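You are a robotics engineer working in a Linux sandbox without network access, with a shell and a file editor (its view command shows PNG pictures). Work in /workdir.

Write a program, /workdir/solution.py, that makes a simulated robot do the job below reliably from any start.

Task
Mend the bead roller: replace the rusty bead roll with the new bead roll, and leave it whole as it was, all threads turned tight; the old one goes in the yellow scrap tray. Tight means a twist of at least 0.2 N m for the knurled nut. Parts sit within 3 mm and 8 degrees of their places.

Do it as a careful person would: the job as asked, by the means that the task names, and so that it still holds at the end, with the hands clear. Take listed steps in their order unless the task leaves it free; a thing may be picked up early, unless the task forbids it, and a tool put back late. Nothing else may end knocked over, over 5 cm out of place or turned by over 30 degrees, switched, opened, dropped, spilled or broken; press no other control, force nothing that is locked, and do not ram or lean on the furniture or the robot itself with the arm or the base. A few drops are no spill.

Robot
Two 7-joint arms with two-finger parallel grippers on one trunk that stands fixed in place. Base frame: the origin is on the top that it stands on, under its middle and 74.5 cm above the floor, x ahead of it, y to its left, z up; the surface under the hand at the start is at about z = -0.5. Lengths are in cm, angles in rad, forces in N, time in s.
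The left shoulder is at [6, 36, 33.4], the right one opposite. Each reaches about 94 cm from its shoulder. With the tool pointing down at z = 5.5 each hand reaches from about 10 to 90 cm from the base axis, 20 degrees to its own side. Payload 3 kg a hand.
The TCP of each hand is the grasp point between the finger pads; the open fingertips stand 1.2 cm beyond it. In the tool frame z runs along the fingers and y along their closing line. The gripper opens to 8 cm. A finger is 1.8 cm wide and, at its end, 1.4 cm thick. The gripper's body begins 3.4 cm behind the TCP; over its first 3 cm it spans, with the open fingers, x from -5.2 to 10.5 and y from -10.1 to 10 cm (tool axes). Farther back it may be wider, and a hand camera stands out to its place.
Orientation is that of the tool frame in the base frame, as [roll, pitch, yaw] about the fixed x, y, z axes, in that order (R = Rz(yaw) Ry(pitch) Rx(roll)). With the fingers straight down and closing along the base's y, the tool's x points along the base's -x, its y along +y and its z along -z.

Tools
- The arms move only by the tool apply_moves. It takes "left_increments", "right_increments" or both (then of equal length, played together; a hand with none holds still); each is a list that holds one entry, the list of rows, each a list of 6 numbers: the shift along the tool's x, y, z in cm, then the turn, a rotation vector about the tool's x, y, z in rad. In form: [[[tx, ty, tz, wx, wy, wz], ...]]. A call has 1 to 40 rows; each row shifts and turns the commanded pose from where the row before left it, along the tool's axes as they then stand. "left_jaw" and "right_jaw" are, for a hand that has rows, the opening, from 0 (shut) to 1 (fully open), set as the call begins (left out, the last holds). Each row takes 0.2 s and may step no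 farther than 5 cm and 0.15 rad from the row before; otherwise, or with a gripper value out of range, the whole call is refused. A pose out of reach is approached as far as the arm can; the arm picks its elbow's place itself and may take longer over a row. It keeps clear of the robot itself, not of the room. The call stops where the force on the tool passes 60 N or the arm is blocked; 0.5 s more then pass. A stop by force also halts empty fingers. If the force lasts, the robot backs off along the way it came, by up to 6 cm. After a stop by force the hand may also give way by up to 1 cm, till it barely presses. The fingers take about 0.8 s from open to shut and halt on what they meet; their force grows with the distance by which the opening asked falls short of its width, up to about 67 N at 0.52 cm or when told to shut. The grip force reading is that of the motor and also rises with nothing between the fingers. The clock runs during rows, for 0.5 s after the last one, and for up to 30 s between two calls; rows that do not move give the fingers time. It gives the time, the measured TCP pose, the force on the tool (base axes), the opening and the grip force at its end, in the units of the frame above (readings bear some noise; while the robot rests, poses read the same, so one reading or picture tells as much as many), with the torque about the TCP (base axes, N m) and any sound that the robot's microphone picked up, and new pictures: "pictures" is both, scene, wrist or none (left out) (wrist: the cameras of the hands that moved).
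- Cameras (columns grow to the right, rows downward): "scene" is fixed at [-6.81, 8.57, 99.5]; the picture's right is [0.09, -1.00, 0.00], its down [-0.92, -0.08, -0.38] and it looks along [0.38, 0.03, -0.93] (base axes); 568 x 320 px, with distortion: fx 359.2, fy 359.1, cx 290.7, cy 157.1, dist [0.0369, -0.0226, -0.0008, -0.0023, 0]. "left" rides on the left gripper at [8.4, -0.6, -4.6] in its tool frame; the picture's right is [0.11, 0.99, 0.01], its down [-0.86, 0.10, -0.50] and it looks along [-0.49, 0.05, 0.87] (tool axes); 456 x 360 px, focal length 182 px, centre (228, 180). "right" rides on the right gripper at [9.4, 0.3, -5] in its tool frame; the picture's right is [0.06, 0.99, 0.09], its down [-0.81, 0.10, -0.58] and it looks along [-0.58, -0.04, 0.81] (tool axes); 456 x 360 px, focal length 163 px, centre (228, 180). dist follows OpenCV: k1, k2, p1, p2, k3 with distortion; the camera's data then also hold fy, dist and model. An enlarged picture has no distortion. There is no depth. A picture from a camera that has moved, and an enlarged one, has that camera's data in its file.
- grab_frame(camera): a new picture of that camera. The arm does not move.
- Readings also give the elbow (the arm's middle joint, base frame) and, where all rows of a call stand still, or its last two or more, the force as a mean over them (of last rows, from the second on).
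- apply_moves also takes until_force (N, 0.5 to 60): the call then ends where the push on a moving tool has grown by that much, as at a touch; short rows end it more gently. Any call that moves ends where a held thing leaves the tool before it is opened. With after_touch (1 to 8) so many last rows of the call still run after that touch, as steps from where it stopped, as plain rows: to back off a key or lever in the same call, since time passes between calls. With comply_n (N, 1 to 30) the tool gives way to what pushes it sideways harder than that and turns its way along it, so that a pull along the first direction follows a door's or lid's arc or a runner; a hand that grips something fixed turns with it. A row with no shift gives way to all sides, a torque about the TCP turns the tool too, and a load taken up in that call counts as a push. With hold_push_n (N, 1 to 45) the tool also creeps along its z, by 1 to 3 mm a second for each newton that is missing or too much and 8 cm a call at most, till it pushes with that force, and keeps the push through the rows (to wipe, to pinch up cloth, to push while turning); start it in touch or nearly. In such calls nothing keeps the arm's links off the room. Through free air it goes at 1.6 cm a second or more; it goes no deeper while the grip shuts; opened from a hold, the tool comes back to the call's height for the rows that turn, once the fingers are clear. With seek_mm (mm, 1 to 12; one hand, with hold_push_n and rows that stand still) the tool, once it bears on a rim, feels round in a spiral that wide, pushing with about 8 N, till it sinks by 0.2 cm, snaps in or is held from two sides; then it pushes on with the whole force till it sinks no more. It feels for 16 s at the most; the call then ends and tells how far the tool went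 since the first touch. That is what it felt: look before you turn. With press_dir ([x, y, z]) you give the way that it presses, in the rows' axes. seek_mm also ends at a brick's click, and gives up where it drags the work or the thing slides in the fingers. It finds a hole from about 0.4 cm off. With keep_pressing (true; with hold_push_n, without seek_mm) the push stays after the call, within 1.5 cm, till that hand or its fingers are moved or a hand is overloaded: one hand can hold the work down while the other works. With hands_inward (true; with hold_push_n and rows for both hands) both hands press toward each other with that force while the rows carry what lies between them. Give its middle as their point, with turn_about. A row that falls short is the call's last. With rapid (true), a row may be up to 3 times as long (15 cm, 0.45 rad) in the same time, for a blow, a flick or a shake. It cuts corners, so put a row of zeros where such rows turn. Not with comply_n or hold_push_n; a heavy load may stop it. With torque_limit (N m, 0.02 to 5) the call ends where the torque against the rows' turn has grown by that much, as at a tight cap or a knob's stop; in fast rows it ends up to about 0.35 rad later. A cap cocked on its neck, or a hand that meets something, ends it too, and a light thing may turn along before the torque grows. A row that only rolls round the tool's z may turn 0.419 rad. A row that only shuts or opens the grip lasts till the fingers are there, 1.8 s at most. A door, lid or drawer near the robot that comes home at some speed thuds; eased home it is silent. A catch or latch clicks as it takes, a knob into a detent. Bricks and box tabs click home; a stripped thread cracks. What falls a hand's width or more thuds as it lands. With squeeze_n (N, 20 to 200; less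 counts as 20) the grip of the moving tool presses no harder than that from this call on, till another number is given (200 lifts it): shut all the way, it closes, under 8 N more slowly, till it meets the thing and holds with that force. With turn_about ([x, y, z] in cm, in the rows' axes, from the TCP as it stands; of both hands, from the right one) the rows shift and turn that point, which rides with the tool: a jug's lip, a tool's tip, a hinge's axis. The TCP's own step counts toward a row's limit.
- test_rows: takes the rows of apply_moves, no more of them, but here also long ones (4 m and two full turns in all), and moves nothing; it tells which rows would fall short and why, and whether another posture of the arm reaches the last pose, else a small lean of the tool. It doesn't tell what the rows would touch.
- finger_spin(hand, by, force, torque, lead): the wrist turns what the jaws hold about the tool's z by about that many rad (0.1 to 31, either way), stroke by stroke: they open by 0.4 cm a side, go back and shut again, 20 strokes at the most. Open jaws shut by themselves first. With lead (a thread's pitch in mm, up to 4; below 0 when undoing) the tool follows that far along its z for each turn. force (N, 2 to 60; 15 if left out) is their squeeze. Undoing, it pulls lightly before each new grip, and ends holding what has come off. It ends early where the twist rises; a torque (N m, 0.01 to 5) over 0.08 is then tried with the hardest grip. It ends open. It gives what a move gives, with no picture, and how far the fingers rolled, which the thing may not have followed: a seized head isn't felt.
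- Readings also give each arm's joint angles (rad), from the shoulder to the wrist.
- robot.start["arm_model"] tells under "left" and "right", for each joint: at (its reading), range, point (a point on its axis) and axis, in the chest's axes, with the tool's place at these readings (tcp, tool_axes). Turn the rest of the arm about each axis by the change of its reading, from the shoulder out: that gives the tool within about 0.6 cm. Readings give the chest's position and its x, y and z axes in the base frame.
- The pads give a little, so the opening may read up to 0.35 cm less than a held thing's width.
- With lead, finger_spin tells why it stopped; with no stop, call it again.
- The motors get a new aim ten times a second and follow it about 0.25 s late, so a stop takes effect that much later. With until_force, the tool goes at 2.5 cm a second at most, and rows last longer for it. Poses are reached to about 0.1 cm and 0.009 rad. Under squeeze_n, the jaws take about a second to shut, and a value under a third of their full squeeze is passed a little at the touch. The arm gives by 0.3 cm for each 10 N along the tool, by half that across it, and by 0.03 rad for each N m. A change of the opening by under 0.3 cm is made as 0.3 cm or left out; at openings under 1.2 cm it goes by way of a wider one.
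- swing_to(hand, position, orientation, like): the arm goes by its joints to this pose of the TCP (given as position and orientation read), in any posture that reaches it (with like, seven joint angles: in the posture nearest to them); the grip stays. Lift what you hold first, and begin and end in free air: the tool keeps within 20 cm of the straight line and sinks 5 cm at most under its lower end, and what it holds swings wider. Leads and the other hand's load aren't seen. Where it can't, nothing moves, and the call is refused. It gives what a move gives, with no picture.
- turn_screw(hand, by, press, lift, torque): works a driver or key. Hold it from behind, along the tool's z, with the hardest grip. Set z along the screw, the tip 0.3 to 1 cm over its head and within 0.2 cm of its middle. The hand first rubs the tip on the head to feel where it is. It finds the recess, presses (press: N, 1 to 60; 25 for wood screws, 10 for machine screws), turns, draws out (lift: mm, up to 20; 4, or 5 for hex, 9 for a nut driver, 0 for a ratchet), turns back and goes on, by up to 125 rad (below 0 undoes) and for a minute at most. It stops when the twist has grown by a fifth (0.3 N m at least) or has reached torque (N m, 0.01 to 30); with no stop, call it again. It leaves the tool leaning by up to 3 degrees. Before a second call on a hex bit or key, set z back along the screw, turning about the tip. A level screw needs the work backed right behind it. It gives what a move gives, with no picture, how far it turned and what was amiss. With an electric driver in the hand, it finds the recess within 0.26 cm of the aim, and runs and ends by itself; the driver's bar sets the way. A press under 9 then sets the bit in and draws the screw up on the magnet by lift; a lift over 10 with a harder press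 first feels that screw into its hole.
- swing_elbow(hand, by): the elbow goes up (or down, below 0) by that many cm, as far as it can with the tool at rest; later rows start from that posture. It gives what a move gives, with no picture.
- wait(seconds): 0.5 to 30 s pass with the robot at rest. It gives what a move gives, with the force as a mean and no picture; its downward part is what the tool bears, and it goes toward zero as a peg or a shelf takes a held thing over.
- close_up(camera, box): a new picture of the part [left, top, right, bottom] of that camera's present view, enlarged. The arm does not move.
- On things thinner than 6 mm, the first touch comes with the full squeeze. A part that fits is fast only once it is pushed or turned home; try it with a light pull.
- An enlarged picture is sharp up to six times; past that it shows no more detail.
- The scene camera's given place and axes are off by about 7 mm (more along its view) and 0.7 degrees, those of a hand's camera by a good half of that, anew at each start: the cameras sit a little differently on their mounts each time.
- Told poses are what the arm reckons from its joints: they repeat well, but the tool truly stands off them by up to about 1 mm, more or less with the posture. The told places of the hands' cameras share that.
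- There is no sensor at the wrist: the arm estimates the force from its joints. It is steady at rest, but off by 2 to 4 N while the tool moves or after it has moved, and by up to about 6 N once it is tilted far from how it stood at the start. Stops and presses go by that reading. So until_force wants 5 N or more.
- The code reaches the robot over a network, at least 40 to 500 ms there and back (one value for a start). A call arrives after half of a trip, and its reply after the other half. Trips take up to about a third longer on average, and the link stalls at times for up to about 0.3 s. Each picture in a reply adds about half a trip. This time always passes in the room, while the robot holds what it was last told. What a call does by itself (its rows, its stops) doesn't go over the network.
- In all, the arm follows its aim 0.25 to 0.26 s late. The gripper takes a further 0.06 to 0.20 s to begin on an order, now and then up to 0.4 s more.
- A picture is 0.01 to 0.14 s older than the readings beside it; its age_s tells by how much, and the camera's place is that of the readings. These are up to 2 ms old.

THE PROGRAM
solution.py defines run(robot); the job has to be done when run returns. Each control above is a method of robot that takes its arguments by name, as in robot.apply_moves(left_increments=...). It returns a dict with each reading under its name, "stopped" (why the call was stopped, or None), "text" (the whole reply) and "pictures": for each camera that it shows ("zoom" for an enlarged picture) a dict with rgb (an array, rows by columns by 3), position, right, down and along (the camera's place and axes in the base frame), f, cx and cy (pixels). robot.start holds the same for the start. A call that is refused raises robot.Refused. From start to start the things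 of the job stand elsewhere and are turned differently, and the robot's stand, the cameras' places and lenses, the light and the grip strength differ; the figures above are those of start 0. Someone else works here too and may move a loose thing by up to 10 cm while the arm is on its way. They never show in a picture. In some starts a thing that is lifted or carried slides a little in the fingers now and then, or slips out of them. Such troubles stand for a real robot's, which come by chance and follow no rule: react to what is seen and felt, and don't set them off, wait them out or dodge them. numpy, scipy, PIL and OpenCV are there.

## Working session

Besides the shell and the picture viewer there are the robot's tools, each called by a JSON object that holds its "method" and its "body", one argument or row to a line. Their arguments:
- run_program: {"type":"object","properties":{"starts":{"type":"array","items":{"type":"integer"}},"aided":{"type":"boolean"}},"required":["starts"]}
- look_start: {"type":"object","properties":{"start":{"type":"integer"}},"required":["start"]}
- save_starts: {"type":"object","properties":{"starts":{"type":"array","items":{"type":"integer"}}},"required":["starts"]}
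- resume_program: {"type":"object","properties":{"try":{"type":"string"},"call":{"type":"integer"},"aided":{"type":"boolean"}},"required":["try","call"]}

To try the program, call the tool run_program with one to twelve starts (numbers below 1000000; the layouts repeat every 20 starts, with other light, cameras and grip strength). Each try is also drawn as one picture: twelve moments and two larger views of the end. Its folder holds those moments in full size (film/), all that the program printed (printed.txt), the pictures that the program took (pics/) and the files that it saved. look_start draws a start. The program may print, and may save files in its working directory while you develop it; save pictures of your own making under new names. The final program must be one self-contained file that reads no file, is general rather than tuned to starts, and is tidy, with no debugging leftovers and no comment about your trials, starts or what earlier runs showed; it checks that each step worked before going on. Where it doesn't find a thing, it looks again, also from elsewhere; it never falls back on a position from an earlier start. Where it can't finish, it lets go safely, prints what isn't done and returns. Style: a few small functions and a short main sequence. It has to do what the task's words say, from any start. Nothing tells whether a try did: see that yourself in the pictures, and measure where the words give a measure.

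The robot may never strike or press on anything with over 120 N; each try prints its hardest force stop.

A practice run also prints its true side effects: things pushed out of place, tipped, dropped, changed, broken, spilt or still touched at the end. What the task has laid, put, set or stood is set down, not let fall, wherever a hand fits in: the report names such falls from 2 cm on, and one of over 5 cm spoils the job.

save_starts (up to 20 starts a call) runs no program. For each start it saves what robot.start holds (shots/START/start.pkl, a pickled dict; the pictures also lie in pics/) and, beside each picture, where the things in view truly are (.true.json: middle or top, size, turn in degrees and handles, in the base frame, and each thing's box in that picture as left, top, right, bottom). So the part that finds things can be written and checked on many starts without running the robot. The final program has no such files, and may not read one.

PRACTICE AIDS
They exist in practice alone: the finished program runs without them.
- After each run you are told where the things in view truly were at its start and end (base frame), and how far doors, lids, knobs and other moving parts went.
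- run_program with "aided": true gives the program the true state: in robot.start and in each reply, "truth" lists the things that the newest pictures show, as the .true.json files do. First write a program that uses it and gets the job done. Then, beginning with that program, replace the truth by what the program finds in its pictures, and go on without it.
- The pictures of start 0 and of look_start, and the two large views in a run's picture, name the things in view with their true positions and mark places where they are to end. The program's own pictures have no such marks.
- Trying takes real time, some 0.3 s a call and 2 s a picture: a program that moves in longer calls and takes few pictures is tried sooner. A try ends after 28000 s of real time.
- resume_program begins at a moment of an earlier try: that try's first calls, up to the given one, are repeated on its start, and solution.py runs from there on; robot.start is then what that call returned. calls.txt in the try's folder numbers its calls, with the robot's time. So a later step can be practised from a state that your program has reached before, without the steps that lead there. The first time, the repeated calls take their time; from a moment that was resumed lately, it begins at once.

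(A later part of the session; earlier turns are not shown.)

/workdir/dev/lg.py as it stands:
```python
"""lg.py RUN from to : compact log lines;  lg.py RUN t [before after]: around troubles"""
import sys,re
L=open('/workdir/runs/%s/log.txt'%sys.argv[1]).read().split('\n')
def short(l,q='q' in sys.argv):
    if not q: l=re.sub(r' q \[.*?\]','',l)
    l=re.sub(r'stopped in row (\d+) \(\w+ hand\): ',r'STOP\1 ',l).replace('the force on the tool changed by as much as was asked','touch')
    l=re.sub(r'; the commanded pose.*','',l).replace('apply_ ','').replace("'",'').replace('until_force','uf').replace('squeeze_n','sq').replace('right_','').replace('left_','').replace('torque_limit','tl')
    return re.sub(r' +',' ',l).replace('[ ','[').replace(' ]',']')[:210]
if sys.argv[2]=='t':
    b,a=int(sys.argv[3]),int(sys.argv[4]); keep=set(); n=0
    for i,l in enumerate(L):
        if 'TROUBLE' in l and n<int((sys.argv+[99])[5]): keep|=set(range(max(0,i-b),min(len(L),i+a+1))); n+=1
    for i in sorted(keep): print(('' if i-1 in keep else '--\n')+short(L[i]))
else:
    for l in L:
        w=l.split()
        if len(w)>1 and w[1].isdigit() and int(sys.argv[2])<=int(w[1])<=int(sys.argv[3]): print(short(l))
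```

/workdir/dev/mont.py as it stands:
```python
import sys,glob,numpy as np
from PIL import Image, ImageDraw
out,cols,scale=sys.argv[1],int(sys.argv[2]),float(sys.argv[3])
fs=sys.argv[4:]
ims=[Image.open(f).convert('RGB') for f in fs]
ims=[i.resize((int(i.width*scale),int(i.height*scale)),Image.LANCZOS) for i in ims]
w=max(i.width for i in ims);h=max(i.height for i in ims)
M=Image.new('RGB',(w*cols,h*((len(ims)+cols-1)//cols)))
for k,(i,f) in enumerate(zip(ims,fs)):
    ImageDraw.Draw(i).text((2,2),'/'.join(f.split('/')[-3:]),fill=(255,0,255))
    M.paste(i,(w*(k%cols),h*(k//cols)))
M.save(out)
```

```bash
cd /workdir && rm -rf dev/src_v3 && cp -r dev/src dev/src_v3 && cat > dev/tw.py <<'EOF'
"""tw.py RUN...: the torque readings of the last tightening stroke of each nut"""
import sys,re
for run in sys.argv[1:]:
    L=open('/workdir/runs/%s/log.txt'%run).read().split('\n'); cur=None; n=0
    for l in L:
        if '> twist_home' in l: cur=[]; n+=1; F=[]
        elif '= twist_home' in l:
            if l.endswith('1.0'): print(run[4:],'strokes',n,'steps',len(cur)-2,'F%.0f'%F[-2],' '.join('%.2f'%v for v in cur[-11:])); n=0
            cur=None
        elif cur is not None and 'Mz' in l: cur.append(float(re.search(r'Mz (\S+)',l)[1])); F.append(float(re.search(r'F \[(.*?)\]',l)[1].split()[2]))
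EOF
python3 dev/tw.py $(cd runs; ls -d 033_*); python3 dev/ins.py $(cd runs; ls -d 033_*)
```

```text
start40 strokes 2 steps 7 F21 -0.06 0.00 0.07 0.08 -0.01 0.12 0.37 0.66 0.14
start40 strokes 2 steps 3 F22 -0.19 -0.12 0.51 0.71 0.30
start41 strokes 2 steps 12 F22 -0.06 -0.06 0.05 -0.07 -0.11 0.14 0.16 0.04 0.14 0.64 0.34
start41 strokes 1 steps 15 F34 0.03 -0.07 -0.09 -0.03 -0.15 -0.16 -0.14 -0.05 0.11 0.38 -0.06
start43 strokes 2 steps 10 F29 -0.01 0.14 0.06 0.01 0.18 0.19 0.17 0.20 0.24 0.54 0.18
start43 strokes 2 steps 12 F23 0.12 0.07 0.06 0.05 0.05 0.06 0.17 0.20 0.42 0.49 0.23
start47 strokes 3 steps 4 F23 0.10 -0.03 0.03 0.38 0.47 -0.18
start47 strokes 3 steps 7 F24 -0.11 -0.01 -0.11 -0.11 0.09 0.03 0.13 0.40 0.23
start52 strokes 3 steps 3 F26 0.18 0.15 0.35 0.57 0.18
start52 strokes 2 steps 19 F28 0.30 0.20 0.24 0.04 0.06 0.16 0.22 0.31 0.56 0.80 0.42
start53 strokes 2 steps 9 F25 0.07 0.17 0.16 0.06 0.05 0.02 0.14 0.26 0.41 0.66 -0.04
start53 strokes 2 steps 14 F32 0.18 0.10 0.06 0.13 0.15 0.16 0.09 0.31 0.48 0.76 0.68
start54 strokes 1 steps 18 F22 0.09 0.03 0.05 0.03 0.04 0.08 0.15 0.23 0.46 0.29 0.04
start54 strokes 2 steps 6 F16 -0.08 0.05 -0.03 0.17 0.17 0.41 0.30 0.05
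start55 strokes 2 steps 9 F28 -0.18 -0.19 0.09 -0.19 -0.08 -0.20 -0.22 0.01 -0.18 0.47 0.21
start55 strokes 2 steps 5 F23 -0.07 -0.08 -0.20 -0.08 0.11 0.36 -0.01
start56 strokes 2 steps 14 F19 0.24 0.04 -0.10 -0.04 0.09 0.25 0.19 0.19 0.32 0.31 0.25
start56 strokes 2 steps 18 F17 -0.09 0.05 0.21 -0.05 0.00 -0.02 0.07 0.14 0.21 0.36 0.01
start57 strokes 2 steps 13 F23 -0.10 -0.16 -0.07 -0.14 -0.01 0.00 -0.08 0.16 0.31 0.62 0.22
start57 strokes 2 steps 14 F24 -0.08 -0.11 0.01 -0.05 -0.07 -0.02 -0.10 -0.01 0.41 0.51 0.36
start58 strokes 2 steps 9 F28 -0.17 -0.06 -0.03 0.02 0.01 0.20 0.04 0.05 0.25 0.58 0.67
start58 strokes 2 steps 4 F27 -0.08 0.17 0.12 0.36 0.46 0.37
start59 strokes 2 steps 6 F28 -0.15 -0.13 0.10 -0.25 0.06 0.25 0.42 0.36
start59 strokes 2 steps 18 F24 -0.15 0.13 -0.07 -0.16 0.13 -0.19 -0.05 0.05 0.14 0.32 0.32
033 40 nel p+4 f+3 y+2 d+0,-3>0.1 | ker p-0 f-1 y-4 d+5,-5>-0.0 | ker p-3 f+2 y-2 d+0,-4>0.2 | brr p-0 f+2 y+3 d+2,-3>0.0 | knr p+5 f+5 y+6 d+13,-1>0.1 | knr p-1 f+0 y-4 d-8,+6>0.1
033 41 nel p+9 f+2 y+3 d-7,+5>0.1 | ker p-3 f+2 y-2 d+9,-9>0.0 | ker p+3 f+3 y-3 d+23,-17>0.0 | brr p+0 f-2 y-4 d+11,-2>0.1 | knr p+8 f-1 y+0 d+5,+0>0.3 | knr p+7 f-2 y+7 d+7,+1>0.1 | knr p+7 f-5 y-9 d-7,+7>0.1
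033 43 nel p+13 f+13 y-7 d+2,-3>0.1 | ker p+1 f+8 y+6 d+6,-5>-0.0 | ker p+0 f+0 y+7 d+10,-9>-0.0 | brr p+11 f+4 y+0 d+7,+39>0.1 | knr p-2 f-1 y-6 d-8,+10>0.1 | knr p+3 f+2 y-0 d-6,+8>0.1
033 47 nel p+8 f+1 y+1 d+5,-2>0.0 | ker p-3 f+5 y+7 d+1,-7>-0.0 | ker p-6 f-0 y+4 d+3,-7>-0.0 | brr p+5 f+0 y-2 d+0,+2>0.0 | knr p+11 f+6 y-6 d+0,+1>0.1 | knr p-5 f-0 y+2 d-5,+10>0.1
033 52 nel p+12 f+3 y-3 d+5,-2>0.0 | ker p+5 f+9 y-8 d+11,-12>0.0 | ker p+5 f+5 y+0 d+8,-11>-0.0 | brr p+4 f+6 y-2 d+4,-3>0.1 | knr p+7 f-5 y-5 d-3,+8>-0.1 | knr p+5 f+2 y+2 d+5,+1>-0.1 | knr p-5 f-3 y+10 d-22,+10>-0.2
033 53 nel p+10 f-1 y-1 d-21,-19>2.2 | nel p+7 f+0 y-2 d-3,+2>0.1 | ker p-4 f+6 y-1 d+7,-5>-0.0 | ker p+6 f+10 y-6 d+9,-9>-0.0 | brr p+10 f+7 y-9 d+3,-4>0.0 | knr p+1 f+0 y-1 d-1,-1>-0.1 | knr p+11 f+4 y+4 d-2,+4>-0.0
033 54 nel p-0 f-2 y+2 d-9,+2>0.0 | ker p-3 f+3 y+5 d+7,-4>-0.0 | ker p-0 f-0 y-0 d+8,-13>-0.0 | brr p+2 f+1 y-0 d-2,-3>0.1 | knr p+6 f-2 y+1 d-5,+9>0.1 | knr p-1 f+3 y+5 d+4,-3>0.1
033 55 nel p+6 f+6 y-3 d-22,+1>1.8 | nel p+12 f+5 y-1 d+1,+3>0.0 | ker p+0 f+1 y+3 d+5,-8>-0.0 | ker p+5 f+6 y-3 d+9,-9>0.0 | brr p+5 f+6 y+0 d+9,-1>0.0 | knr p+4 f+1 y-3 d+1,+3>0.1 | knr p+17 f+2 y-7 d+8,+0>0.1
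033 56 nel p+9 f+2 y+0 d+2,-3>0.1 | ker p-3 f+0 y+4 d+10,-12>0.0 | ker p-2 f-2 y+3 d+10,-10>0.0 | brr p-4 f-2 y+2 d+5,+0>0.0 | knr p-24 f-2 y-1 d-20,+12>0.1 | knr p+7 f-9 y-2 d+0,+7>0.4
033 57 ner p+2 f+0 y-3 d+6,+0>0.1 | ker p+9 f+5 y+4 d+2,+0>0.0 | ker p-3 f-3 y+8 d+8,-4>0.0 | brr p-14 f-2 y+0 d-2,-3>0.0 | knr p-1 f-0 y+3 d-1,+5>0.3 | knr p-0 f-1 y+0 d-7,+7>0.2 | knl p+8 f+10 y+4 d-19,+10>0.2
033 58 nel p+2 f+5 y+3 d+17,-21>0.0 | ker p-7 f+3 y-3 d-10,+17>-0.0 | ker p-4 f+6 y+1 d+10,-10>-0.0 | brr p+3 f+5 y-3 d+4,-8>0.1 | knr p-9 f-5 y+8 d-5,+7>0.2 | knr p+5 f-5 y+5 d-1,+2>0.2
033 59 nel p+21 f+14 y-2 d+3,-6>0.5 | ner p-32 f+1 y-9 d-10,+8>2.0 | ner p+5 f-1 y-2 d-4,+0>0.1 | ker p+9 f+1 y+3 d+6,-5>0.1 | ker p+0 f-1 y-5 d+6,-6>0.0 | brr p-3 f-1 y-0 d-2,+2>0.0 | knr p+10 f-4 y+3 d-2,+5>0.2 | knr p-2 f-1 y-8 d+1,+4>0.1
new roll 16 med [ 0.07 -0.02 -0.01  0.02 -0.    0.05  0.01  0.   -0.01] sd [0.11 0.03 0.07 0.04 0.03 0.04 0.1  0.01 0.07]
keeper 24 med [-0.    0.01  0.05  0.03  0.02  0.06  0.08  0.   -0.08] sd [0.04 0.04 0.04 0.03 0.03 0.04 0.06 0.01 0.06]
bridge bar 12 med [ 0.03  0.    0.05  0.02  0.02  0.06  0.04  0.   -0.03] sd [0.06 0.04 0.04 0.03 0.04 0.03 0.04 0.   0.12]
knurled nut 27 med [ 0.05 -0.   -0.   -0.01 -0.01  0.04 -0.02  0.    0.05] sd [0.08 0.03 0.05 0.04 0.05 0.05 0.08 0.01 0.04]
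```

```bash
cd /workdir && python3 dev/lg.py 033_start53 t 32 1 1 | cut -c1-190; python3 dev/lg.py 033_start55 t 28 1 1 | cut -c1-190
```

```text
--
 295.0 165 . l 8 [32.56 61.49 5.76] F [0.4 -2.5 -2.9] Mz 0.02 w 2.98 
 295.0 166 m048 new roll OK left sc [0.79 1.] d [-0.13 -0.01 0.] [0.0, -0.066, 0.003] ERR [-0. -0.06 0.05] yaw -0 tilt 4/10 0.1s
 296.8 167 . l 1 {uf: 9} [32.56 61.46 3.27] F [-1.4 -3.6 -1.8] Mz -0.01 w 2.98 
 296.8 167 > lower left
 299.8 168 . l 15 {uf: 6} [32.64 61.47 1.19] F [-1.1 -3.2 -2.3] Mz -0.02 w 2.98 STOP12 touch
 299.8 168 = lower -0.054
 301.3 169 . l 3 {jaw: 0.53} [32.63 61.71 5.18] F [-0.5 -1.6 0.4] Mz -0.05 w 4.18 
 301.3 170 m049 new roll OK - sc [0.79 0.93] d [-0.41 -0.03 0.02] [0.0, 0.07, 0.022] ERR [-0.04 -0.06 -0.01] yaw -0 tilt 11/10 0.1s
 301.3 170 grip 3.8 left [32.3 61.5 1.17] in part [1.56 0.04 0.28] lean 0.06 twist 1.38 strain 0.00 clear 0.64 1.3s
 301.3 170 > reach_for new roll left
 304.0 171 . l 3 {jaw: 0.53} [32.26 61.07 8.1] F [-0.5 -0.2 -0.4] Mz 0.01 w 4.18 
 304.0 172 m050 new roll OK - sc [0.72 0.89] d [0.01 0.02 -0.01] [0.0, 0.004, -0.003] ERR [-0.03 -0.04 -0.01] yaw -0 tilt 11/10 0.1s
 306.3 173 . l 4 {uf: 9} [32.22 61.31 4.16] F [0. -2.9 2.1] Mz 0.06 w 4.18 
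 306.3 174 m051 new roll OK - sc [0.78 0.92] d [-0. 0. -0.01] [-0.0, 0.001, 0.003] ERR [-0.04 -0.04 -0.03] yaw -0 tilt 11/10 0.1s
 308.8 175 . l 8 {uf: 9} [32.3 61.63 1.17] F [-0.9 -1.1 3.3] Mz 0.0 w 4.18 
 310.0 176 . l 1 {sq: 45, jaw: 0.0} [32.3 61.63 1.17] F [-1. -1.1 3.3] Mz 0.0 w 2.96 
 310.0 176 > lift left new roll
 311.8 177 . l 6 {uf: 15} [32.34 61.49 4.02] F [1. -0.8 -4.6] Mz -0.03 w 2.96 
 311.8 177 > guide_in left new roll
 319.2 178 . l 28 [34.39 9.45 11.2] F [0.6 -2.2 -3.1] Mz 0.0 w 2.96 
 319.2 179 m052 bead roller OK - sc [0.9 0.62] d [-0.03 0.12 0.02] [0.0, 0.0, -0.005] ERR [-0.08 0.05 -0.06] yaw -0 tilt 0/0 0.1s
 319.2 179 m053 new roll OK left sc [0.32 1.] d [-0.07 -0. -0.04] [-0.0, 0.02, -0.004] ERR [0.08 0.18 0.03] yaw 2 tilt 30/27 0.0s
 321.1 180 . l 5 {uf: 9} [34.64 9.68 9.15] F [-1. -2.4 -1.7] Mz -0.1 w 2.96 
 321.1 181 m054 bead roller OK - sc [0.86 0.65] d [-0.01 0.01 -0.] [0.0, 0.0, 0.0] ERR [-0.08 0.06 -0.06] yaw -0 tilt 0/0 0.1s
 321.1 181 m055 new roll OK left sc [0.59 1.] d [-0.14 -0. -0.15] [0.0, -0.06, 0.01] ERR [0.06 0.08 0.21] yaw 2 tilt 30/27 0.0s
 322.5 182 . l 3 {uf: 9} [34.68 9.8 8.08] F [-1.2 -2.6 -2.2] Mz -0.03 w 2.96 
 322.5 183 m056 bead roller OK - sc [0.83 0.52] d [0.02 -0.04 -0.02] [0.0, 0.0, -0.0] ERR [-0.06 0.01 -0.09] yaw -0 tilt 0/0 0.1s
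 322.5 183 > lower left
 324.3 184 . l 18 {uf: 6} [34.83 9.62 7.42] F [1.1 -3.1 -2.4] Mz -0.01 w 2.96 STOP5 touch
 324.3 184 = lower 2.214
 324.3 184 = guide_in 0.0
 326.3 185 . l 7 [34.69 9.75 10.81] F [-2.2 -2.9 -3.8] Mz -0.21 w 2.96 
 326.3 185 !! TROUBLE the new roll has not gone home
 326.3 185 > put_on_mat left
--
 350.3 184 . l 15 {uf: 6} [52.22 37.7 1.47] F [1.8 0.3 -6.6] Mz 0.13 w 3.15 STOP13 touch
 350.3 184 = lower -0.049
 351.8 185 . l 3 {jaw: 0.55} [53. 36.92 5.34] F [0.2 -0.3 -0.4] Mz -0.08 w 4.36 
 351.8 186 m049 new roll OK - sc [0.78 1.] d [-0.39 -0.15 0.03] [-0.0, 0.062, -0.018] ERR [-0.09 0.07 0.05] yaw 0 tilt 33/10 0.1s
 351.8 186 grip 4.0 left [49.51 39.94 1.43] in part [1.59 -0.04 0.27] lean 0.09 twist -0.09 strain 0.00 clear 0.72 1.0s
 351.8 186 > reach_for new roll left
 354.2 187 . l 3 {jaw: 0.55} [50.02 39.45 8.41] F [0.4 1. -0.2] Mz -0.14 w 4.36 
 354.2 188 m050 new roll OK - sc [0.82 1.] d [-0.01 -0. 0.01] [0.0, 0.001, -0.0] ERR [-0.1 0.07 0.06] yaw 0 tilt 33/10 0.1s
 356.6 189 . l 4 {uf: 9} [49.67 39.78 4.41] F [1.7 -0.5 0.2] Mz 0.05 w 4.36 
 356.6 190 m051 new roll OK - sc [0.83 1.] d [0.02 0.04 -0.01] [0.0, 0.004, 0.0] ERR [-0.09 0.11 0.05] yaw 0 tilt 33/10 0.1s
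 359.1 191 . l 8 {uf: 9} [49.48 39.99 1.48] F [1.9 -1.9 -0.7] Mz -0.06 w 4.36 
 360.4 192 . l 1 {sq: 45, jaw: 0.0} [49.48 39.99 1.48] F [0.9 -1.8 2.2] Mz -0.04 w 3.11 
 360.4 192 > lift left new roll
 362.2 193 . l 6 {uf: 15} [49.5 39.97 4.38] F [-0.1 0.9 -8.1] Mz -0.35 w 3.11 
 362.2 193 > guide_in left new roll
 365.7 194 . l 13 [39.24 11.75 12.11] F [1.1 1.4 -7.3] Mz -0.18 w 3.11 
 365.7 195 m052 bead roller OK - sc [0.92 0.8] d [0.01 0.1 -0.01] [0.0, 0.0, 0.001] ERR [0.01 0.05 -0.06] yaw 0 tilt 0/0 0.1s
 365.7 195 m053 new roll OK left sc [0.53 1.] d [0.03 -0. -0.04] [0.0, -0.073, -0.014] ERR [0.04 0.3 0.06] yaw -1 tilt 52/28 0.0s
 367.5 196 . l 5 {uf: 9} [39.29 11.95 9.58] F [1.9 -1. -6.9] Mz -0.17 w 3.11 
 367.5 197 m054 bead roller OK - sc [0.87 0.89] d [0. 0.02 0.01] [0.0, 0.0, 0.0] ERR [0.02 0.08 -0.05] yaw 0 tilt 0/0 0.1s
 367.5 197 m055 new roll OK left sc [0.83 1.] d [-0.25 -0. 0.05] [0.0, -0.056, -0.008] ERR [-0.03 0.07 0.05] yaw 0 tilt 51/27 0.0s
 368.8 198 . l 2 {uf: 9} [39.37 12.13 8.79] F [2.1 -0.1 -7.7] Mz -0.04 w 3.11 
 368.8 199 m056 bead roller OK - sc [0.88 0.85] d [0.01 -0.02 0.] [0.0, 0.0, 0.0] ERR [0.03 0.06 -0.05] yaw 0 tilt 0/0 0.1s
 368.8 199 > lower left
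 370.9 200 . l 18 {uf: 6} [39.43 12.17 7.62] F [-0.2 0. -6.8] Mz -0.29 w 3.11 STOP6 touch
 370.9 200 = lower 1.832
 370.9 200 = guide_in 0.0
 372.9 201 . l 7 [39.46 12.18 11.04] F [1.3 -0.9 -7.4] Mz -0.11 w 3.11 
 372.9 201 !! TROUBLE the new roll has not gone home
 372.9 201 > put_on_mat left
```

```bash
cd /workdir && for r in runs/033_* runs/032_*; do echo -n "${r#runs/}: "; grep -E 'm[0-9]+ new roll (OK|NO) (left|right)|= guide_in|> (guide_in|put_on_mat)' $r/log.txt | grep -B1 -A1 'm[0-9]* new roll' | python3 -c "
import sys,re
for l in sys.stdin:
    m=re.search(r'sc \[(\S+).*d \[(.*?)\] \[(.*?)\]',l)
    if m: d=m[2].split(); print('(%s x%s z%s p%s)'%(m[1],d[0],d[2],m[3].split(',')[1]),end=' ')
    elif '>' in l: print(l.split('>')[1].split()[0][:5],end=' ')
    elif '=' in l: print('='+l.split()[-1],end=' ')
print()"; done; python3 dev/mont.py /tmp/m.png 2 1.3 runs/033_start53/m053.jpg runs/033_start53/m055.jpg runs/033_start55/m053.jpg runs/033_start55/m055.jpg
```

```text
033_start40: put_o (0.9 x0.01 z0.1 p -0.008) guide (0.86 x-0. z-0.04 p -0.007) (0.85 x0. z0.01 p 0.003) =1.0 
033_start41: guide (0.75 x-0.11 z0.04 p 0.019) (0.88 x0.04 z0.01 p 0.052) =1.0 
033_start43: put_o (0.69 x-0.05 z0.04 p 0.009) guide (0.82 x0.01 z-0.01 p -0.037) (0.82 x0.01 z-0.02 p 0.003) =1.0 
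033_start47: put_o (0.78 x-0.09 z0.02 p 0.009) guide (0.79 x0.08 z-0.03 p -0.007) (0.79 x-0.03 z0.01 p -0.004) =1.0 
033_start52: guide (0.82 x0.05 z-0.01 p -0.003) (0.84 x0. z-0.01 p -0.001) =1.0 
033_start53: put_o (0.79 x-0.13 z0. p -0.066) guide (0.32 x-0.07 z-0.04 p 0.02) (0.59 x-0.14 z-0.15 p -0.06) =0.0 put_o (0.65 x-0.14 z0.1 p -0.052) guide (0.88 x-0.02 z0.02 p -0.001) (0.91 x-0.01 z0. p 0.001) =1.0 
033_start54: put_o (0.73 x0.01 z0.05 p -0.027) guide (0.84 x-0.09 z0.02 p -0.026) (0.88 x0. z-0. p 0.001) =1.0 
033_start55: put_o (0.86 x0.02 z-0.01 p -0.002) guide (0.53 x0.03 z-0.04 p -0.073) (0.83 x-0.25 z0.05 p -0.056) =0.0 put_o (0.82 x-0.05 z0.03 p -0.0) guide (0.9 x-0. z0.03 p 0.001) (0.9 x0.01 z-0. p -0.001) =1.0 
033_start56: put_o (0.76 x-0.1 z-0.02 p 0.006) guide (0.87 x0.04 z-0.04 p 0.005) (0.8 x-0.02 z0.01 p -0.0) =1.0 
033_start57: guide (0.86 x0.05 z0. p -0.006) (0.86 x0.01 z0. p -0.002) =1.0 
033_start58: guide (0.84 x0.17 z-0.21 p -0.035) (0.76 x0. z-0. p -0.004) =1.0 
033_start59: guide (0.84 x0.02 z-0.05 p -0.011) (0.82 x0.01 z-0.01 p 0.001) =0.0 put_o (0.86 x-0.01 z0.03 p -0.0) guide (0.41 x-0.15 z0.1 p 0.037) (0.58 x0.05 z-0.02 p 0.054) =0.0 put_o (0.89 x0.31 z0.1 p -0.013) guide (0.84 x-0.03 z-0.01 p 0.006) (0.87 x-0.01 z0.01 p -0.001) =1.0 
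032_start10: guide (0.87 x0.02 z-0.01 p -0.003) (0.84 x0.02 z-0. p -0.002) =1.0 
032_start16: 
032_start2: put_o (0.8 x0.01 z-0.03 p 0.003) guide (0.8 x0.06 z-0.03 p -0.002) (0.85 x-0. z0.01 p 0.003) =1.0 
032_start31: put_o (0.88 x-0.04 z0.04 p 0.008) guide (0.87 x-0. z-0.06 p -0.032) (0.88 x0. z-0.01 p 0.002) =1.0 
032_start5: guide (0.78 x-0.02 z0.06 p -0.011) (0.81 x-0.05 z0.02 p -0.0) =1.0 
032_start6: guide (0.83 x0.04 z-0.06 p 0.033) (0.87 x0.02 z-0. p 0.002) =1.0 
```

View /tmp/m.png

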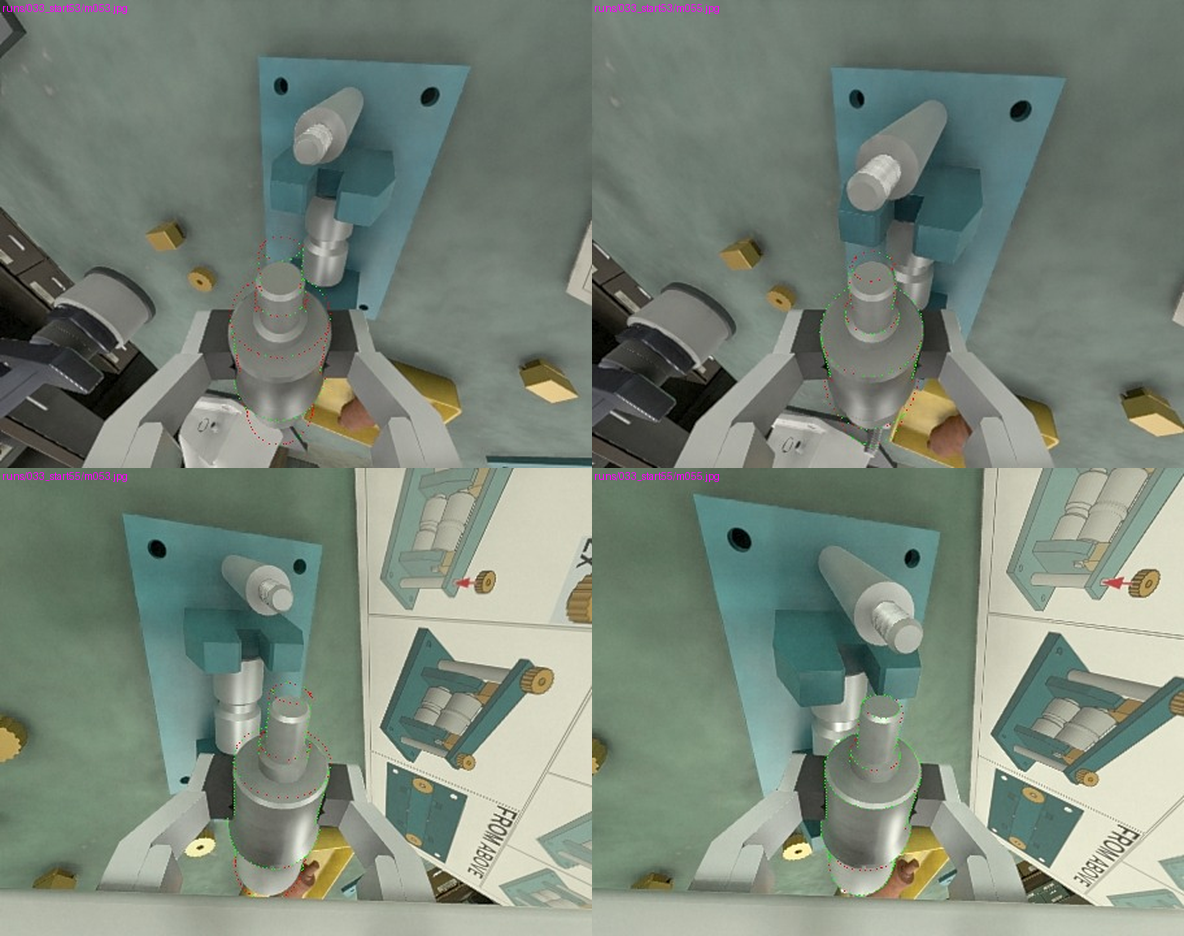

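```bash
cd /workdir && python3 dev/lg.py 033_start59 t 14 2 4 | cut -c1-180
```

```text
--
 399.6 175 > guide_in left new roll
 403.4 176 . l 12 [33.32 9.93 12.23] F [-1.1 -1.1 -2.5] Mz 0.13 w 3.04 
 403.4 177 m048 bead roller OK - sc [0.87 0.68] d [0.15 0.04 0.05] [0.0, 0.0, 0.002] ERR [0.16 0. -0.02] yaw 0 tilt 0/0 0.1s
 403.4 177 m049 new roll OK left sc [0.84 1.] d [0.02 -0. -0.05] [0.0, -0.011, 0.0] ERR [0.22 0.09 0.06] yaw 1 tilt 16/27 0.0s
 406.0 178 . l 5 {uf: 9} [33.29 9.9 9.98] F [0.1 -1.2 -3.3] Mz 0.11 w 3.04 
 406.0 179 m050 bead roller OK - sc [0.85 0.71] d [-0. 0.01 0.02] [0.0, 0.0, -0.0] ERR [0.16 0.02 -0.] yaw 0 tilt 0/0 0.1s
 406.0 179 m051 new roll OK left sc [0.82 1.] d [0.01 -0. -0.01] [0.0, 0.001, 0.002] ERR [0.2 0.05 0.02] yaw 1 tilt 16/27 0.0s
 408.1 180 . l 2 {uf: 9} [33.22 9.96 9.18] F [-1.2 -1.2 -2.8] Mz 0.14 w 3.04 
 408.1 181 m052 bead roller OK - sc [0.82 0.7] d [-0.02 -0.01 0.] [0.0, 0.0, 0.001] ERR [0.14 0.01 -0.] yaw 0 tilt 0/0 0.1s
 408.1 181 > lower left
 411.5 182 . l 18 {uf: 6} [33.15 10.02 6.78] F [1.1 -2.5 -3.] Mz 0.1 w 3.04 STOP9 touch
 411.5 182 = lower 0.488
 411.5 182 = guide_in 0.0
 414.0 183 . l 7 [33.21 9.96 10.33] F [-1.8 -0.8 -3.2] Mz 0.06 w 3.04 
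 414.0 183 !! TROUBLE the new roll has not gone home
 414.0 183 > put_on_mat left
 418.3 184 . l 16 [53.78 47.37 11.43] F [-0.3 -0.6 0.8] Mz 0.07 w 0.86 STOP14 the held thing left the tool
 418.3 184 !! TROUBLE the new roll slipped out of the fingers
 418.3 184 > find new roll
 420.1 185 . l 4 [53.77 47.39 23.97] F [-0.4 -0.8 1.1] Mz 0.02 w 0.0 
--
 459.5 205 > fit new roll
 459.5 205 grip 4.0 left [49.27 39.15 2.04] in part [1.59 0. 0.28] lean 0.07 twist 1.58 strain 0.00 clear 0.81 1.7s
 459.5 205 grip 4.0 left [49.27 39.15 2.04] in part [1.59 0. 0.28] lean 0.07 twist 1.58 strain 0.00 clear 0.81 1.7s
 459.5 205 > reach_for new roll left
 470.8 206 . l 6 {jaw: 0.54} [49.48 39.49 9.02] F [-0.7 -0.3 0.2] Mz 0.03 w 4.33 
 470.8 207 m054 new roll OK - sc [0.71 1.] d [-0.02 -0.02 0.03] [0.0, 0.007, 0.002] ERR [0.03 0.05 -0.01] yaw 0 tilt 8/3 0.1s
 474.1 208 . l 4 {uf: 9} [49.37 39.29 5.03] F [-0.9 -1. 1.] Mz 0.15 w 4.33 
 474.1 209 m055 new roll OK - sc [0.84 1.] d [-0.04 -0.04 0.06] [-0.0, -0.009, -0.003] ERR [-0.01 0.02 0.04] yaw 0 tilt 8/4 0.1s
 477.4 210 . l 8 {uf: 9} [49.24 39.15 2.12] F [-0.1 -0.9 2.5] Mz 0.1 w 4.33 
 479.1 211 . l 1 {sq: 45, jaw: 0.0} [49.26 39.16 2.15] F [-0.1 -1.2 2.6] Mz 0.09 w 3.0 
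 479.1 211 > lift left new roll
 481.2 212 . l 6 {uf: 15} [49.2 39.13 5.05] F [-0.1 -0.7 -4.4] Mz 0.03 w 3.0 
 481.2 212 > guide_in left new roll
 484.6 213 . l 33 [47.89 36.68 16.89] F [-0.1 -1.9 0.6] Mz 0.07 w 0.82 STOP6 the held thing left the tool
 484.6 213 !! TROUBLE the new roll slipped out of the fingers
 484.6 213 > find new roll
 485.9 214 . l 2 [47.83 36.71 24.07] F [-1.1 -1.1 1.4] Mz 0.07 w 0.0 
--
 604.5 255 > guide_in right new roll
 617.4 256 . r 36 [33.26 9.92 12.09] F [-0.1 -2.8 -6.] Mz -0.04 w 3.04 
 617.4 257 m063 bead roller OK - sc [0.84 0.61] d [-0.07 -0.09 -0.05] [0.0, 0.0, -0.002] ERR [0.07 -0.08 -0.05] yaw 0 tilt 0/0 0.1s
 617.4 257 m064 new roll OK right sc [0.41 1.] d [-0.15 -0. 0.1] [-0.0, 0.037, -0.009] ERR [-0.34 -0.05 0.] yaw -2 tilt 62/27 0.0s
 619.8 258 . r 4 {uf: 9} [33.35 9.73 10.19] F [0.6 -1.1 -5.1] Mz -0.04 w 3.04 
 619.8 259 m065 bead roller OK - sc [0.83 0.55] d [-0.08 0.05 0.01] [0.0, 0.0, 0.0] ERR [-0.01 -0.03 -0.04] yaw 0 tilt 0/0 0.1s
 619.8 259 m066 new roll OK right sc [0.58 1.] d [0.05 -0.01 -0.02] [0.0, 0.054, -0.008] ERR [-0.32 -0.04 0.03] yaw -1 tilt 62/27 0.0s
 621.9 260 . r 2 {uf: 9} [33.21 9.68 9.45] F [1.5 -1.3 -5.3] Mz -0.09 w 3.04 
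 621.9 261 m067 bead roller OK - sc [0.87 0.65] d [0.03 -0.01 -0.01] [0.0, 0.0, 0.0] ERR [0.02 -0.04 -0.05] yaw 0 tilt 0/0 0.1s
 621.9 261 > lower right
 624.6 262 . r 18 {uf: 6} [33.33 9.72 8.55] F [1.5 -1.6 -5.] Mz -0.15 w 3.04 STOP6 touch
 624.6 262 = lower 2.026
 624.6 262 = guide_in 0.0
 626.9 263 . r 7 [33.32 9.69 11.92] F [0.7 -1.7 -5.8] Mz -0.23 w 3.04 
 626.9 263 !! TROUBLE the new roll has not gone home
 626.9 263 > put_on_mat right
 633.2 264 . r 21 [73.05 -31.23 6.69] F [1. -2.9 -3.3] Mz -0.13 w 3.04 
```

```bash
cd /workdir && for s in 41 52 57; do python3 dev/lg.py 033_start$s t 14 0 | grep -B14 'caught its' | grep -v '> \|= hol\|= guide' | cut -c1-170; echo; done
```

```text
 799.5 411 . r 5 {uf: 9} [27.07 17.39 13.63] F [0.7 -0.8 -0.2] Mz -0.18 w 2.93 
 799.5 412 m105 bead roller OK - sc [0.91 0.72] d [-0. 0.04 0.01] [0.0, 0.0, 0.0] ERR [0.02 -0. -0.03] yaw 0 tilt 0/0 0.1s
 799.5 413 m106 knurled nut OK right sc [0.78 1.] d [0.02 -0. -0.01] [0.002, -0.002, 0.0] ERR [0.07 0.05 0.06] yaw 61 tilt 0/0 0.0s
 801.4 414 . r 2 {uf: 9} [27.01 17.39 12.83] F [0.5 -0.1 -0.4] Mz -0.13 w 2.93 
 801.4 415 m107 bead roller OK - sc [0.93 0.62] d [0. -0.02 0.01] [0.0, 0.0, -0.001] ERR [0.02 -0.02 -0.02] yaw 0 tilt 0/0 0.1s
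 803.1 416 . r 9 {uf: 6} [27.03 17.44 12.65] F [0.5 -0.3 1.4] Mz 0.05 w 2.91 STOP3 touch
 803.1 416 = lower 0.312
 805.6 417 . r 9 [27.06 17.45 12.64] F [-3.5 -0.7 3.2] Mz -0.11 w 2.91 
 806.6 418 . r 1 [27.11 17.43 12.87] F [-1.3 -2.4 0.2] Mz 0.02 w 2.91 
 807.5 419 . r 1 [27.09 17.41 14.83] F [-1.2 -1.5 -0.6] Mz -0.05 w 2.91 
 807.5 419 !! TROUBLE the knurled nut has not caught its thread

 693.9 436 . r 5 {uf: 9} [35.11 5.28 13.02] F [0.5 0.4 -2.1] Mz 0.14 w 2.74 
 693.9 437 m107 bead roller OK - sc [0.77 0.76] d [0.01 -0.01 0.] [0.0, 0.0, 0.002] ERR [0.02 -0.03 0.01] yaw 0 tilt 0/0 0.1s
 693.9 438 m108 knurled nut OK right sc [0.85 1.] d [0. -0. -0.] [0.0, -0.0, 0.0] ERR [0.07 -0.01 0.07] yaw 17 tilt 1/0 0.1s
 695.4 439 . r 2 {uf: 9} [35.16 5.28 12.12] F [1.7 -0.2 -1.5] Mz 0.16 w 2.74 
 695.4 440 m109 bead roller OK - sc [0.79 0.75] d [0.01 0.02 0.] [0.0, 0.0, -0.001] ERR [0.03 -0.01 0.01] yaw 0 tilt 0/0 0.1s
 697.4 441 . r 9 {uf: 6} [35.11 5.21 11.65] F [0.2 -1.1 -0.3] Mz 0.17 w 2.74 STOP6 touch
 697.4 441 = lower -0.058
 699.8 442 . r 9 [35.48 5.27 11.68] F [5.7 1.4 -1.2] Mz 0.19 w 2.74 
 700.6 443 . r 1 [35.26 5.16 11.83] F [1.2 -0.4 -1.6] Mz 0.21 w 2.74 
 701.4 444 . r 1 [35.28 5.19 13.92] F [0.5 0.2 -2.1] Mz 0.19 w 2.74 
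 701.4 444 !! TROUBLE the knurled nut has not caught its thread

 507.8 284 . r 5 {uf: 9} [32.41 7.52 13.04] F [-0.9 -0.5 0.2] Mz -0.04 w 2.8 
 507.8 285 m086 bead roller OK - sc [0.94 0.65] d [-0.03 -0.02 -0.] [0.0, 0.0, 0.001] ERR [-0.05 0.02 -0.09] yaw 0 tilt 0/0 0.1s
 507.8 286 m087 knurled nut OK right sc [0.82 1.] d [-0. -0. -0.] [-0.001, 0.004, -0.0] ERR [-0.01 0. 0.02] yaw -79 tilt 1/0 0.0s
 509.3 287 . r 2 {uf: 9} [32.32 7.51 12.28] F [0.3 -1.5 0.] Mz -0.2 w 2.8 
 509.3 288 m088 bead roller OK - sc [0.94 0.63] d [0.04 0.01 0.] [0.0, 0.0, -0.0] ERR [-0.01 0.03 -0.09] yaw 0 tilt 0/0 0.1s
 510.7 289 . r 9 {uf: 6} [32.39 7.54 12.09] F [2.3 -1.5 0.7] Mz -0.19 w 2.69 STOP3 touch
 510.7 289 = lower 0.331
 513.1 290 . r 9 [32.35 7.53 12.08] F [0.9 -1.2 0.3] Mz -0.07 w 2.69 
 513.9 291 . r 1 [32.33 7.55 12.27] F [1.1 -0.4 0.4] Mz 0.01 w 2.69 
 514.7 292 . r 1 [32.36 7.57 14.3] F [0.9 -0.7 -0.2] Mz 0.09 w 2.69 
 514.7 292 !! TROUBLE the knurled nut has not caught its thread
```

```bash
cd /workdir && n=$(grep '> scrap' runs/033_start56/log.txt | awk '{print $2}'); python3 dev/lg.py 033_start56 $((n+8)) $((n+18)) | cut -c1-180; python3 dev/lg.py 033_start59 264 275 | cut -c1-180
```

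```text
 331.7 171 . r 14 [25.24 -19.06 6.11] F [0.9 -1.5 -3.1] Mz 0.02 w 2.97 
 331.7 172 m044 scrap tray OK - sc [0.58 1.] d [-0.21 -0.01 0.] [0.0, 0.0, 0.001] ERR [0.07 0.22 0.06] yaw 0 tilt 0/0 0.1s
 331.7 173 m045 rusty roll OK right sc [0.8 1.] d [-0.07 0. 0.08] [-0.0, -0.003, 0.001] ERR [-0.08 -0. 0.02] yaw 0 tilt 29/18 0.1s
 334.0 174 . r 1 {uf: 9} [25.32 -19.09 3.69] F [1.9 -0.2 -3.6] Mz 0.04 w 2.97 
 334.0 174 > lower right
 336.2 175 . r 8 {uf: 6} [25.27 -19.18 1.9] F [1.2 0. -3.3] Mz 0.1 w 2.97 
 336.2 175 = lower 0.196
 337.7 176 . r 3 {jaw: 0.53} [26.29 -18.28 5.64] F [1.7 -0.7 0.7] Mz -0.24 w 4.26 
 337.7 177 m046 rusty roll NO - sc [0.33 0.9] d [0. 0. 0.] [0.0, -0.0, -0.0] ERR [-0.64 -0.28 0.19] yaw 3 tilt 34/18 0.1s
 337.7 177 m047 rusty roll OK - sc [0.88 1.] d [0.57 0.28 -0.26] [0.001, 0.049, -0.076] ERR [-0.07 0. -0.08] yaw -0 tilt 34/18 0.0s
 337.7 177 grip 27.8 left [22.95 33.25 2.27] in part [-2.2 0. 0.23] lean 0.59 twist 0.89 strain 1.42 clear 0.25 2.0s
 337.7 177 > fit new roll
 337.7 177 grip 73.5 right [22.92 33.25 2.29] in part [-2.24 0. 0.25] lean 0.44 twist -1.98 strain 2.19 clear 0.35 2.6s
 337.7 177 grip 27.8 left [22.95 33.25 2.27] in part [-2.2 0. 0.23] lean 0.59 twist 0.89 strain 1.42 clear 0.25 2.0s
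 337.7 177 > reach_for new roll left
 349.5 178 . r 18 [42.14 -47.89 37.93] F [1.1 -1.6 -0.5] Mz -0.08 w 4.26 
 352.3 179 . l 10 {jaw: 0.53} [26.81 33.18 8.13] F [-2.8 1.4 0.2] Mz 0.27 w 4.26 
 352.3 180 m048 roll rest OK - sc [0.88 0.97] d [0. 0.07 0.] [0.0, 0.0, 0.002] ERR [-0.08 -0.01 -0.1] yaw 0 tilt 0/0 0.1s
 352.3 180 m049 new roll OK - sc [0.74 1.] d [0.04 -0.01 0.01] [0.0, 0.006, -0.006] ERR [-0.1 -0.01 -0.03] yaw 0 tilt 11/0 0.0s
 354.9 181 . l 4 {uf: 9} [24.72 33.29 4.84] F [-1.4 -0.2 1.3] Mz 0.19 w 4.26 
 633.2 264 . r 21 [73.05 -31.23 6.69] F [1. -2.9 -3.3] Mz -0.13 w 3.04 
 633.2 265 m068 new roll OK right sc [0.89 1.] d [0.31 0. 0.1] [-0.0, -0.013, 0.003] ERR [0.06 -0. -0.04] yaw -0 tilt 79/9 0.1s
 635.7 266 . r 1 {uf: 9} [72.95 -30.94 4.28] F [0.7 -1.9 -3.5] Mz -0.11 w 3.04 
 635.7 266 > lower right
 639.4 267 . r 15 {uf: 6} [72.95 -30.9 2.24] F [-0.2 -1.9 -1.] Mz 0.06 w 3.04 STOP14 touch
 639.4 267 = lower -0.066
 641.2 268 . r 3 {jaw: 0.54} [72.66 -30.76 6.31] F [0.6 -2.2 0.5] Mz 0.1 w 4.33 
 641.2 269 m069 new roll OK - sc [0.87 1.] d [0.12 -0.08 0.06] [0.0, 0.055, -0.007] ERR [0.04 -0.06 0.04] yaw 0 tilt 79/10 0.1s
 641.2 269 grip 1.8 right [71.01 -28.95 2.11] in part [-1.59 0.04 0.28] lean 0.06 twist 1.48 strain 0.00 clear 0.91 0.0s
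 641.2 269 > fit new roll
 641.2 269 grip 2.0 right [73.28 -31.18 1.92] in part [1.59 0.04 0.28] lean 0.06 twist 1.52 strain 0.00 clear 0.72 0.2s
 641.2 269 grip 2.0 right [73.28 -31.18 1.92] in part [1.59 0.04 0.28] lean 0.06 twist 1.52 strain 0.00 clear 0.72 0.2s
 641.2 269 > reach_for new roll right
 643.9 270 . r 2 {jaw: 0.54} [73.57 -31.39 8.93] F [0.5 -2.5 0.9] Mz 0.0 w 4.33 
 643.9 271 m070 new roll OK - sc [0.8 1.] d [0.05 -0.02 0.] [0.0, 0.002, -0.0] ERR [0.09 -0.08 0.04] yaw 0 tilt 79/10 0.1s
 647.0 272 . r 4 {uf: 9} [73.49 -31.31 4.91] F [-0.5 -0.4 1.1] Mz -0.09 w 4.33 
 647.0 273 m071 new roll OK - sc [0.85 1.] d [-0.02 -0.03 -0.02] [-0.0, 0.005, -0.0] ERR [0.06 -0.11 0.02] yaw 0 tilt 79/10 0.1s
 650.3 274 . r 8 {uf: 9} [73.28 -31.2 1.91] F [-0.3 -2.9 0.5] Mz 0.22 w 4.33 
 652.0 275 . r 1 {sq: 45, jaw: 0.0} [73.27 -31.21 1.88] F [-0.3 -3. 0.5] Mz 0.2 w 3.04 
 652.0 275 > lift right new roll
```

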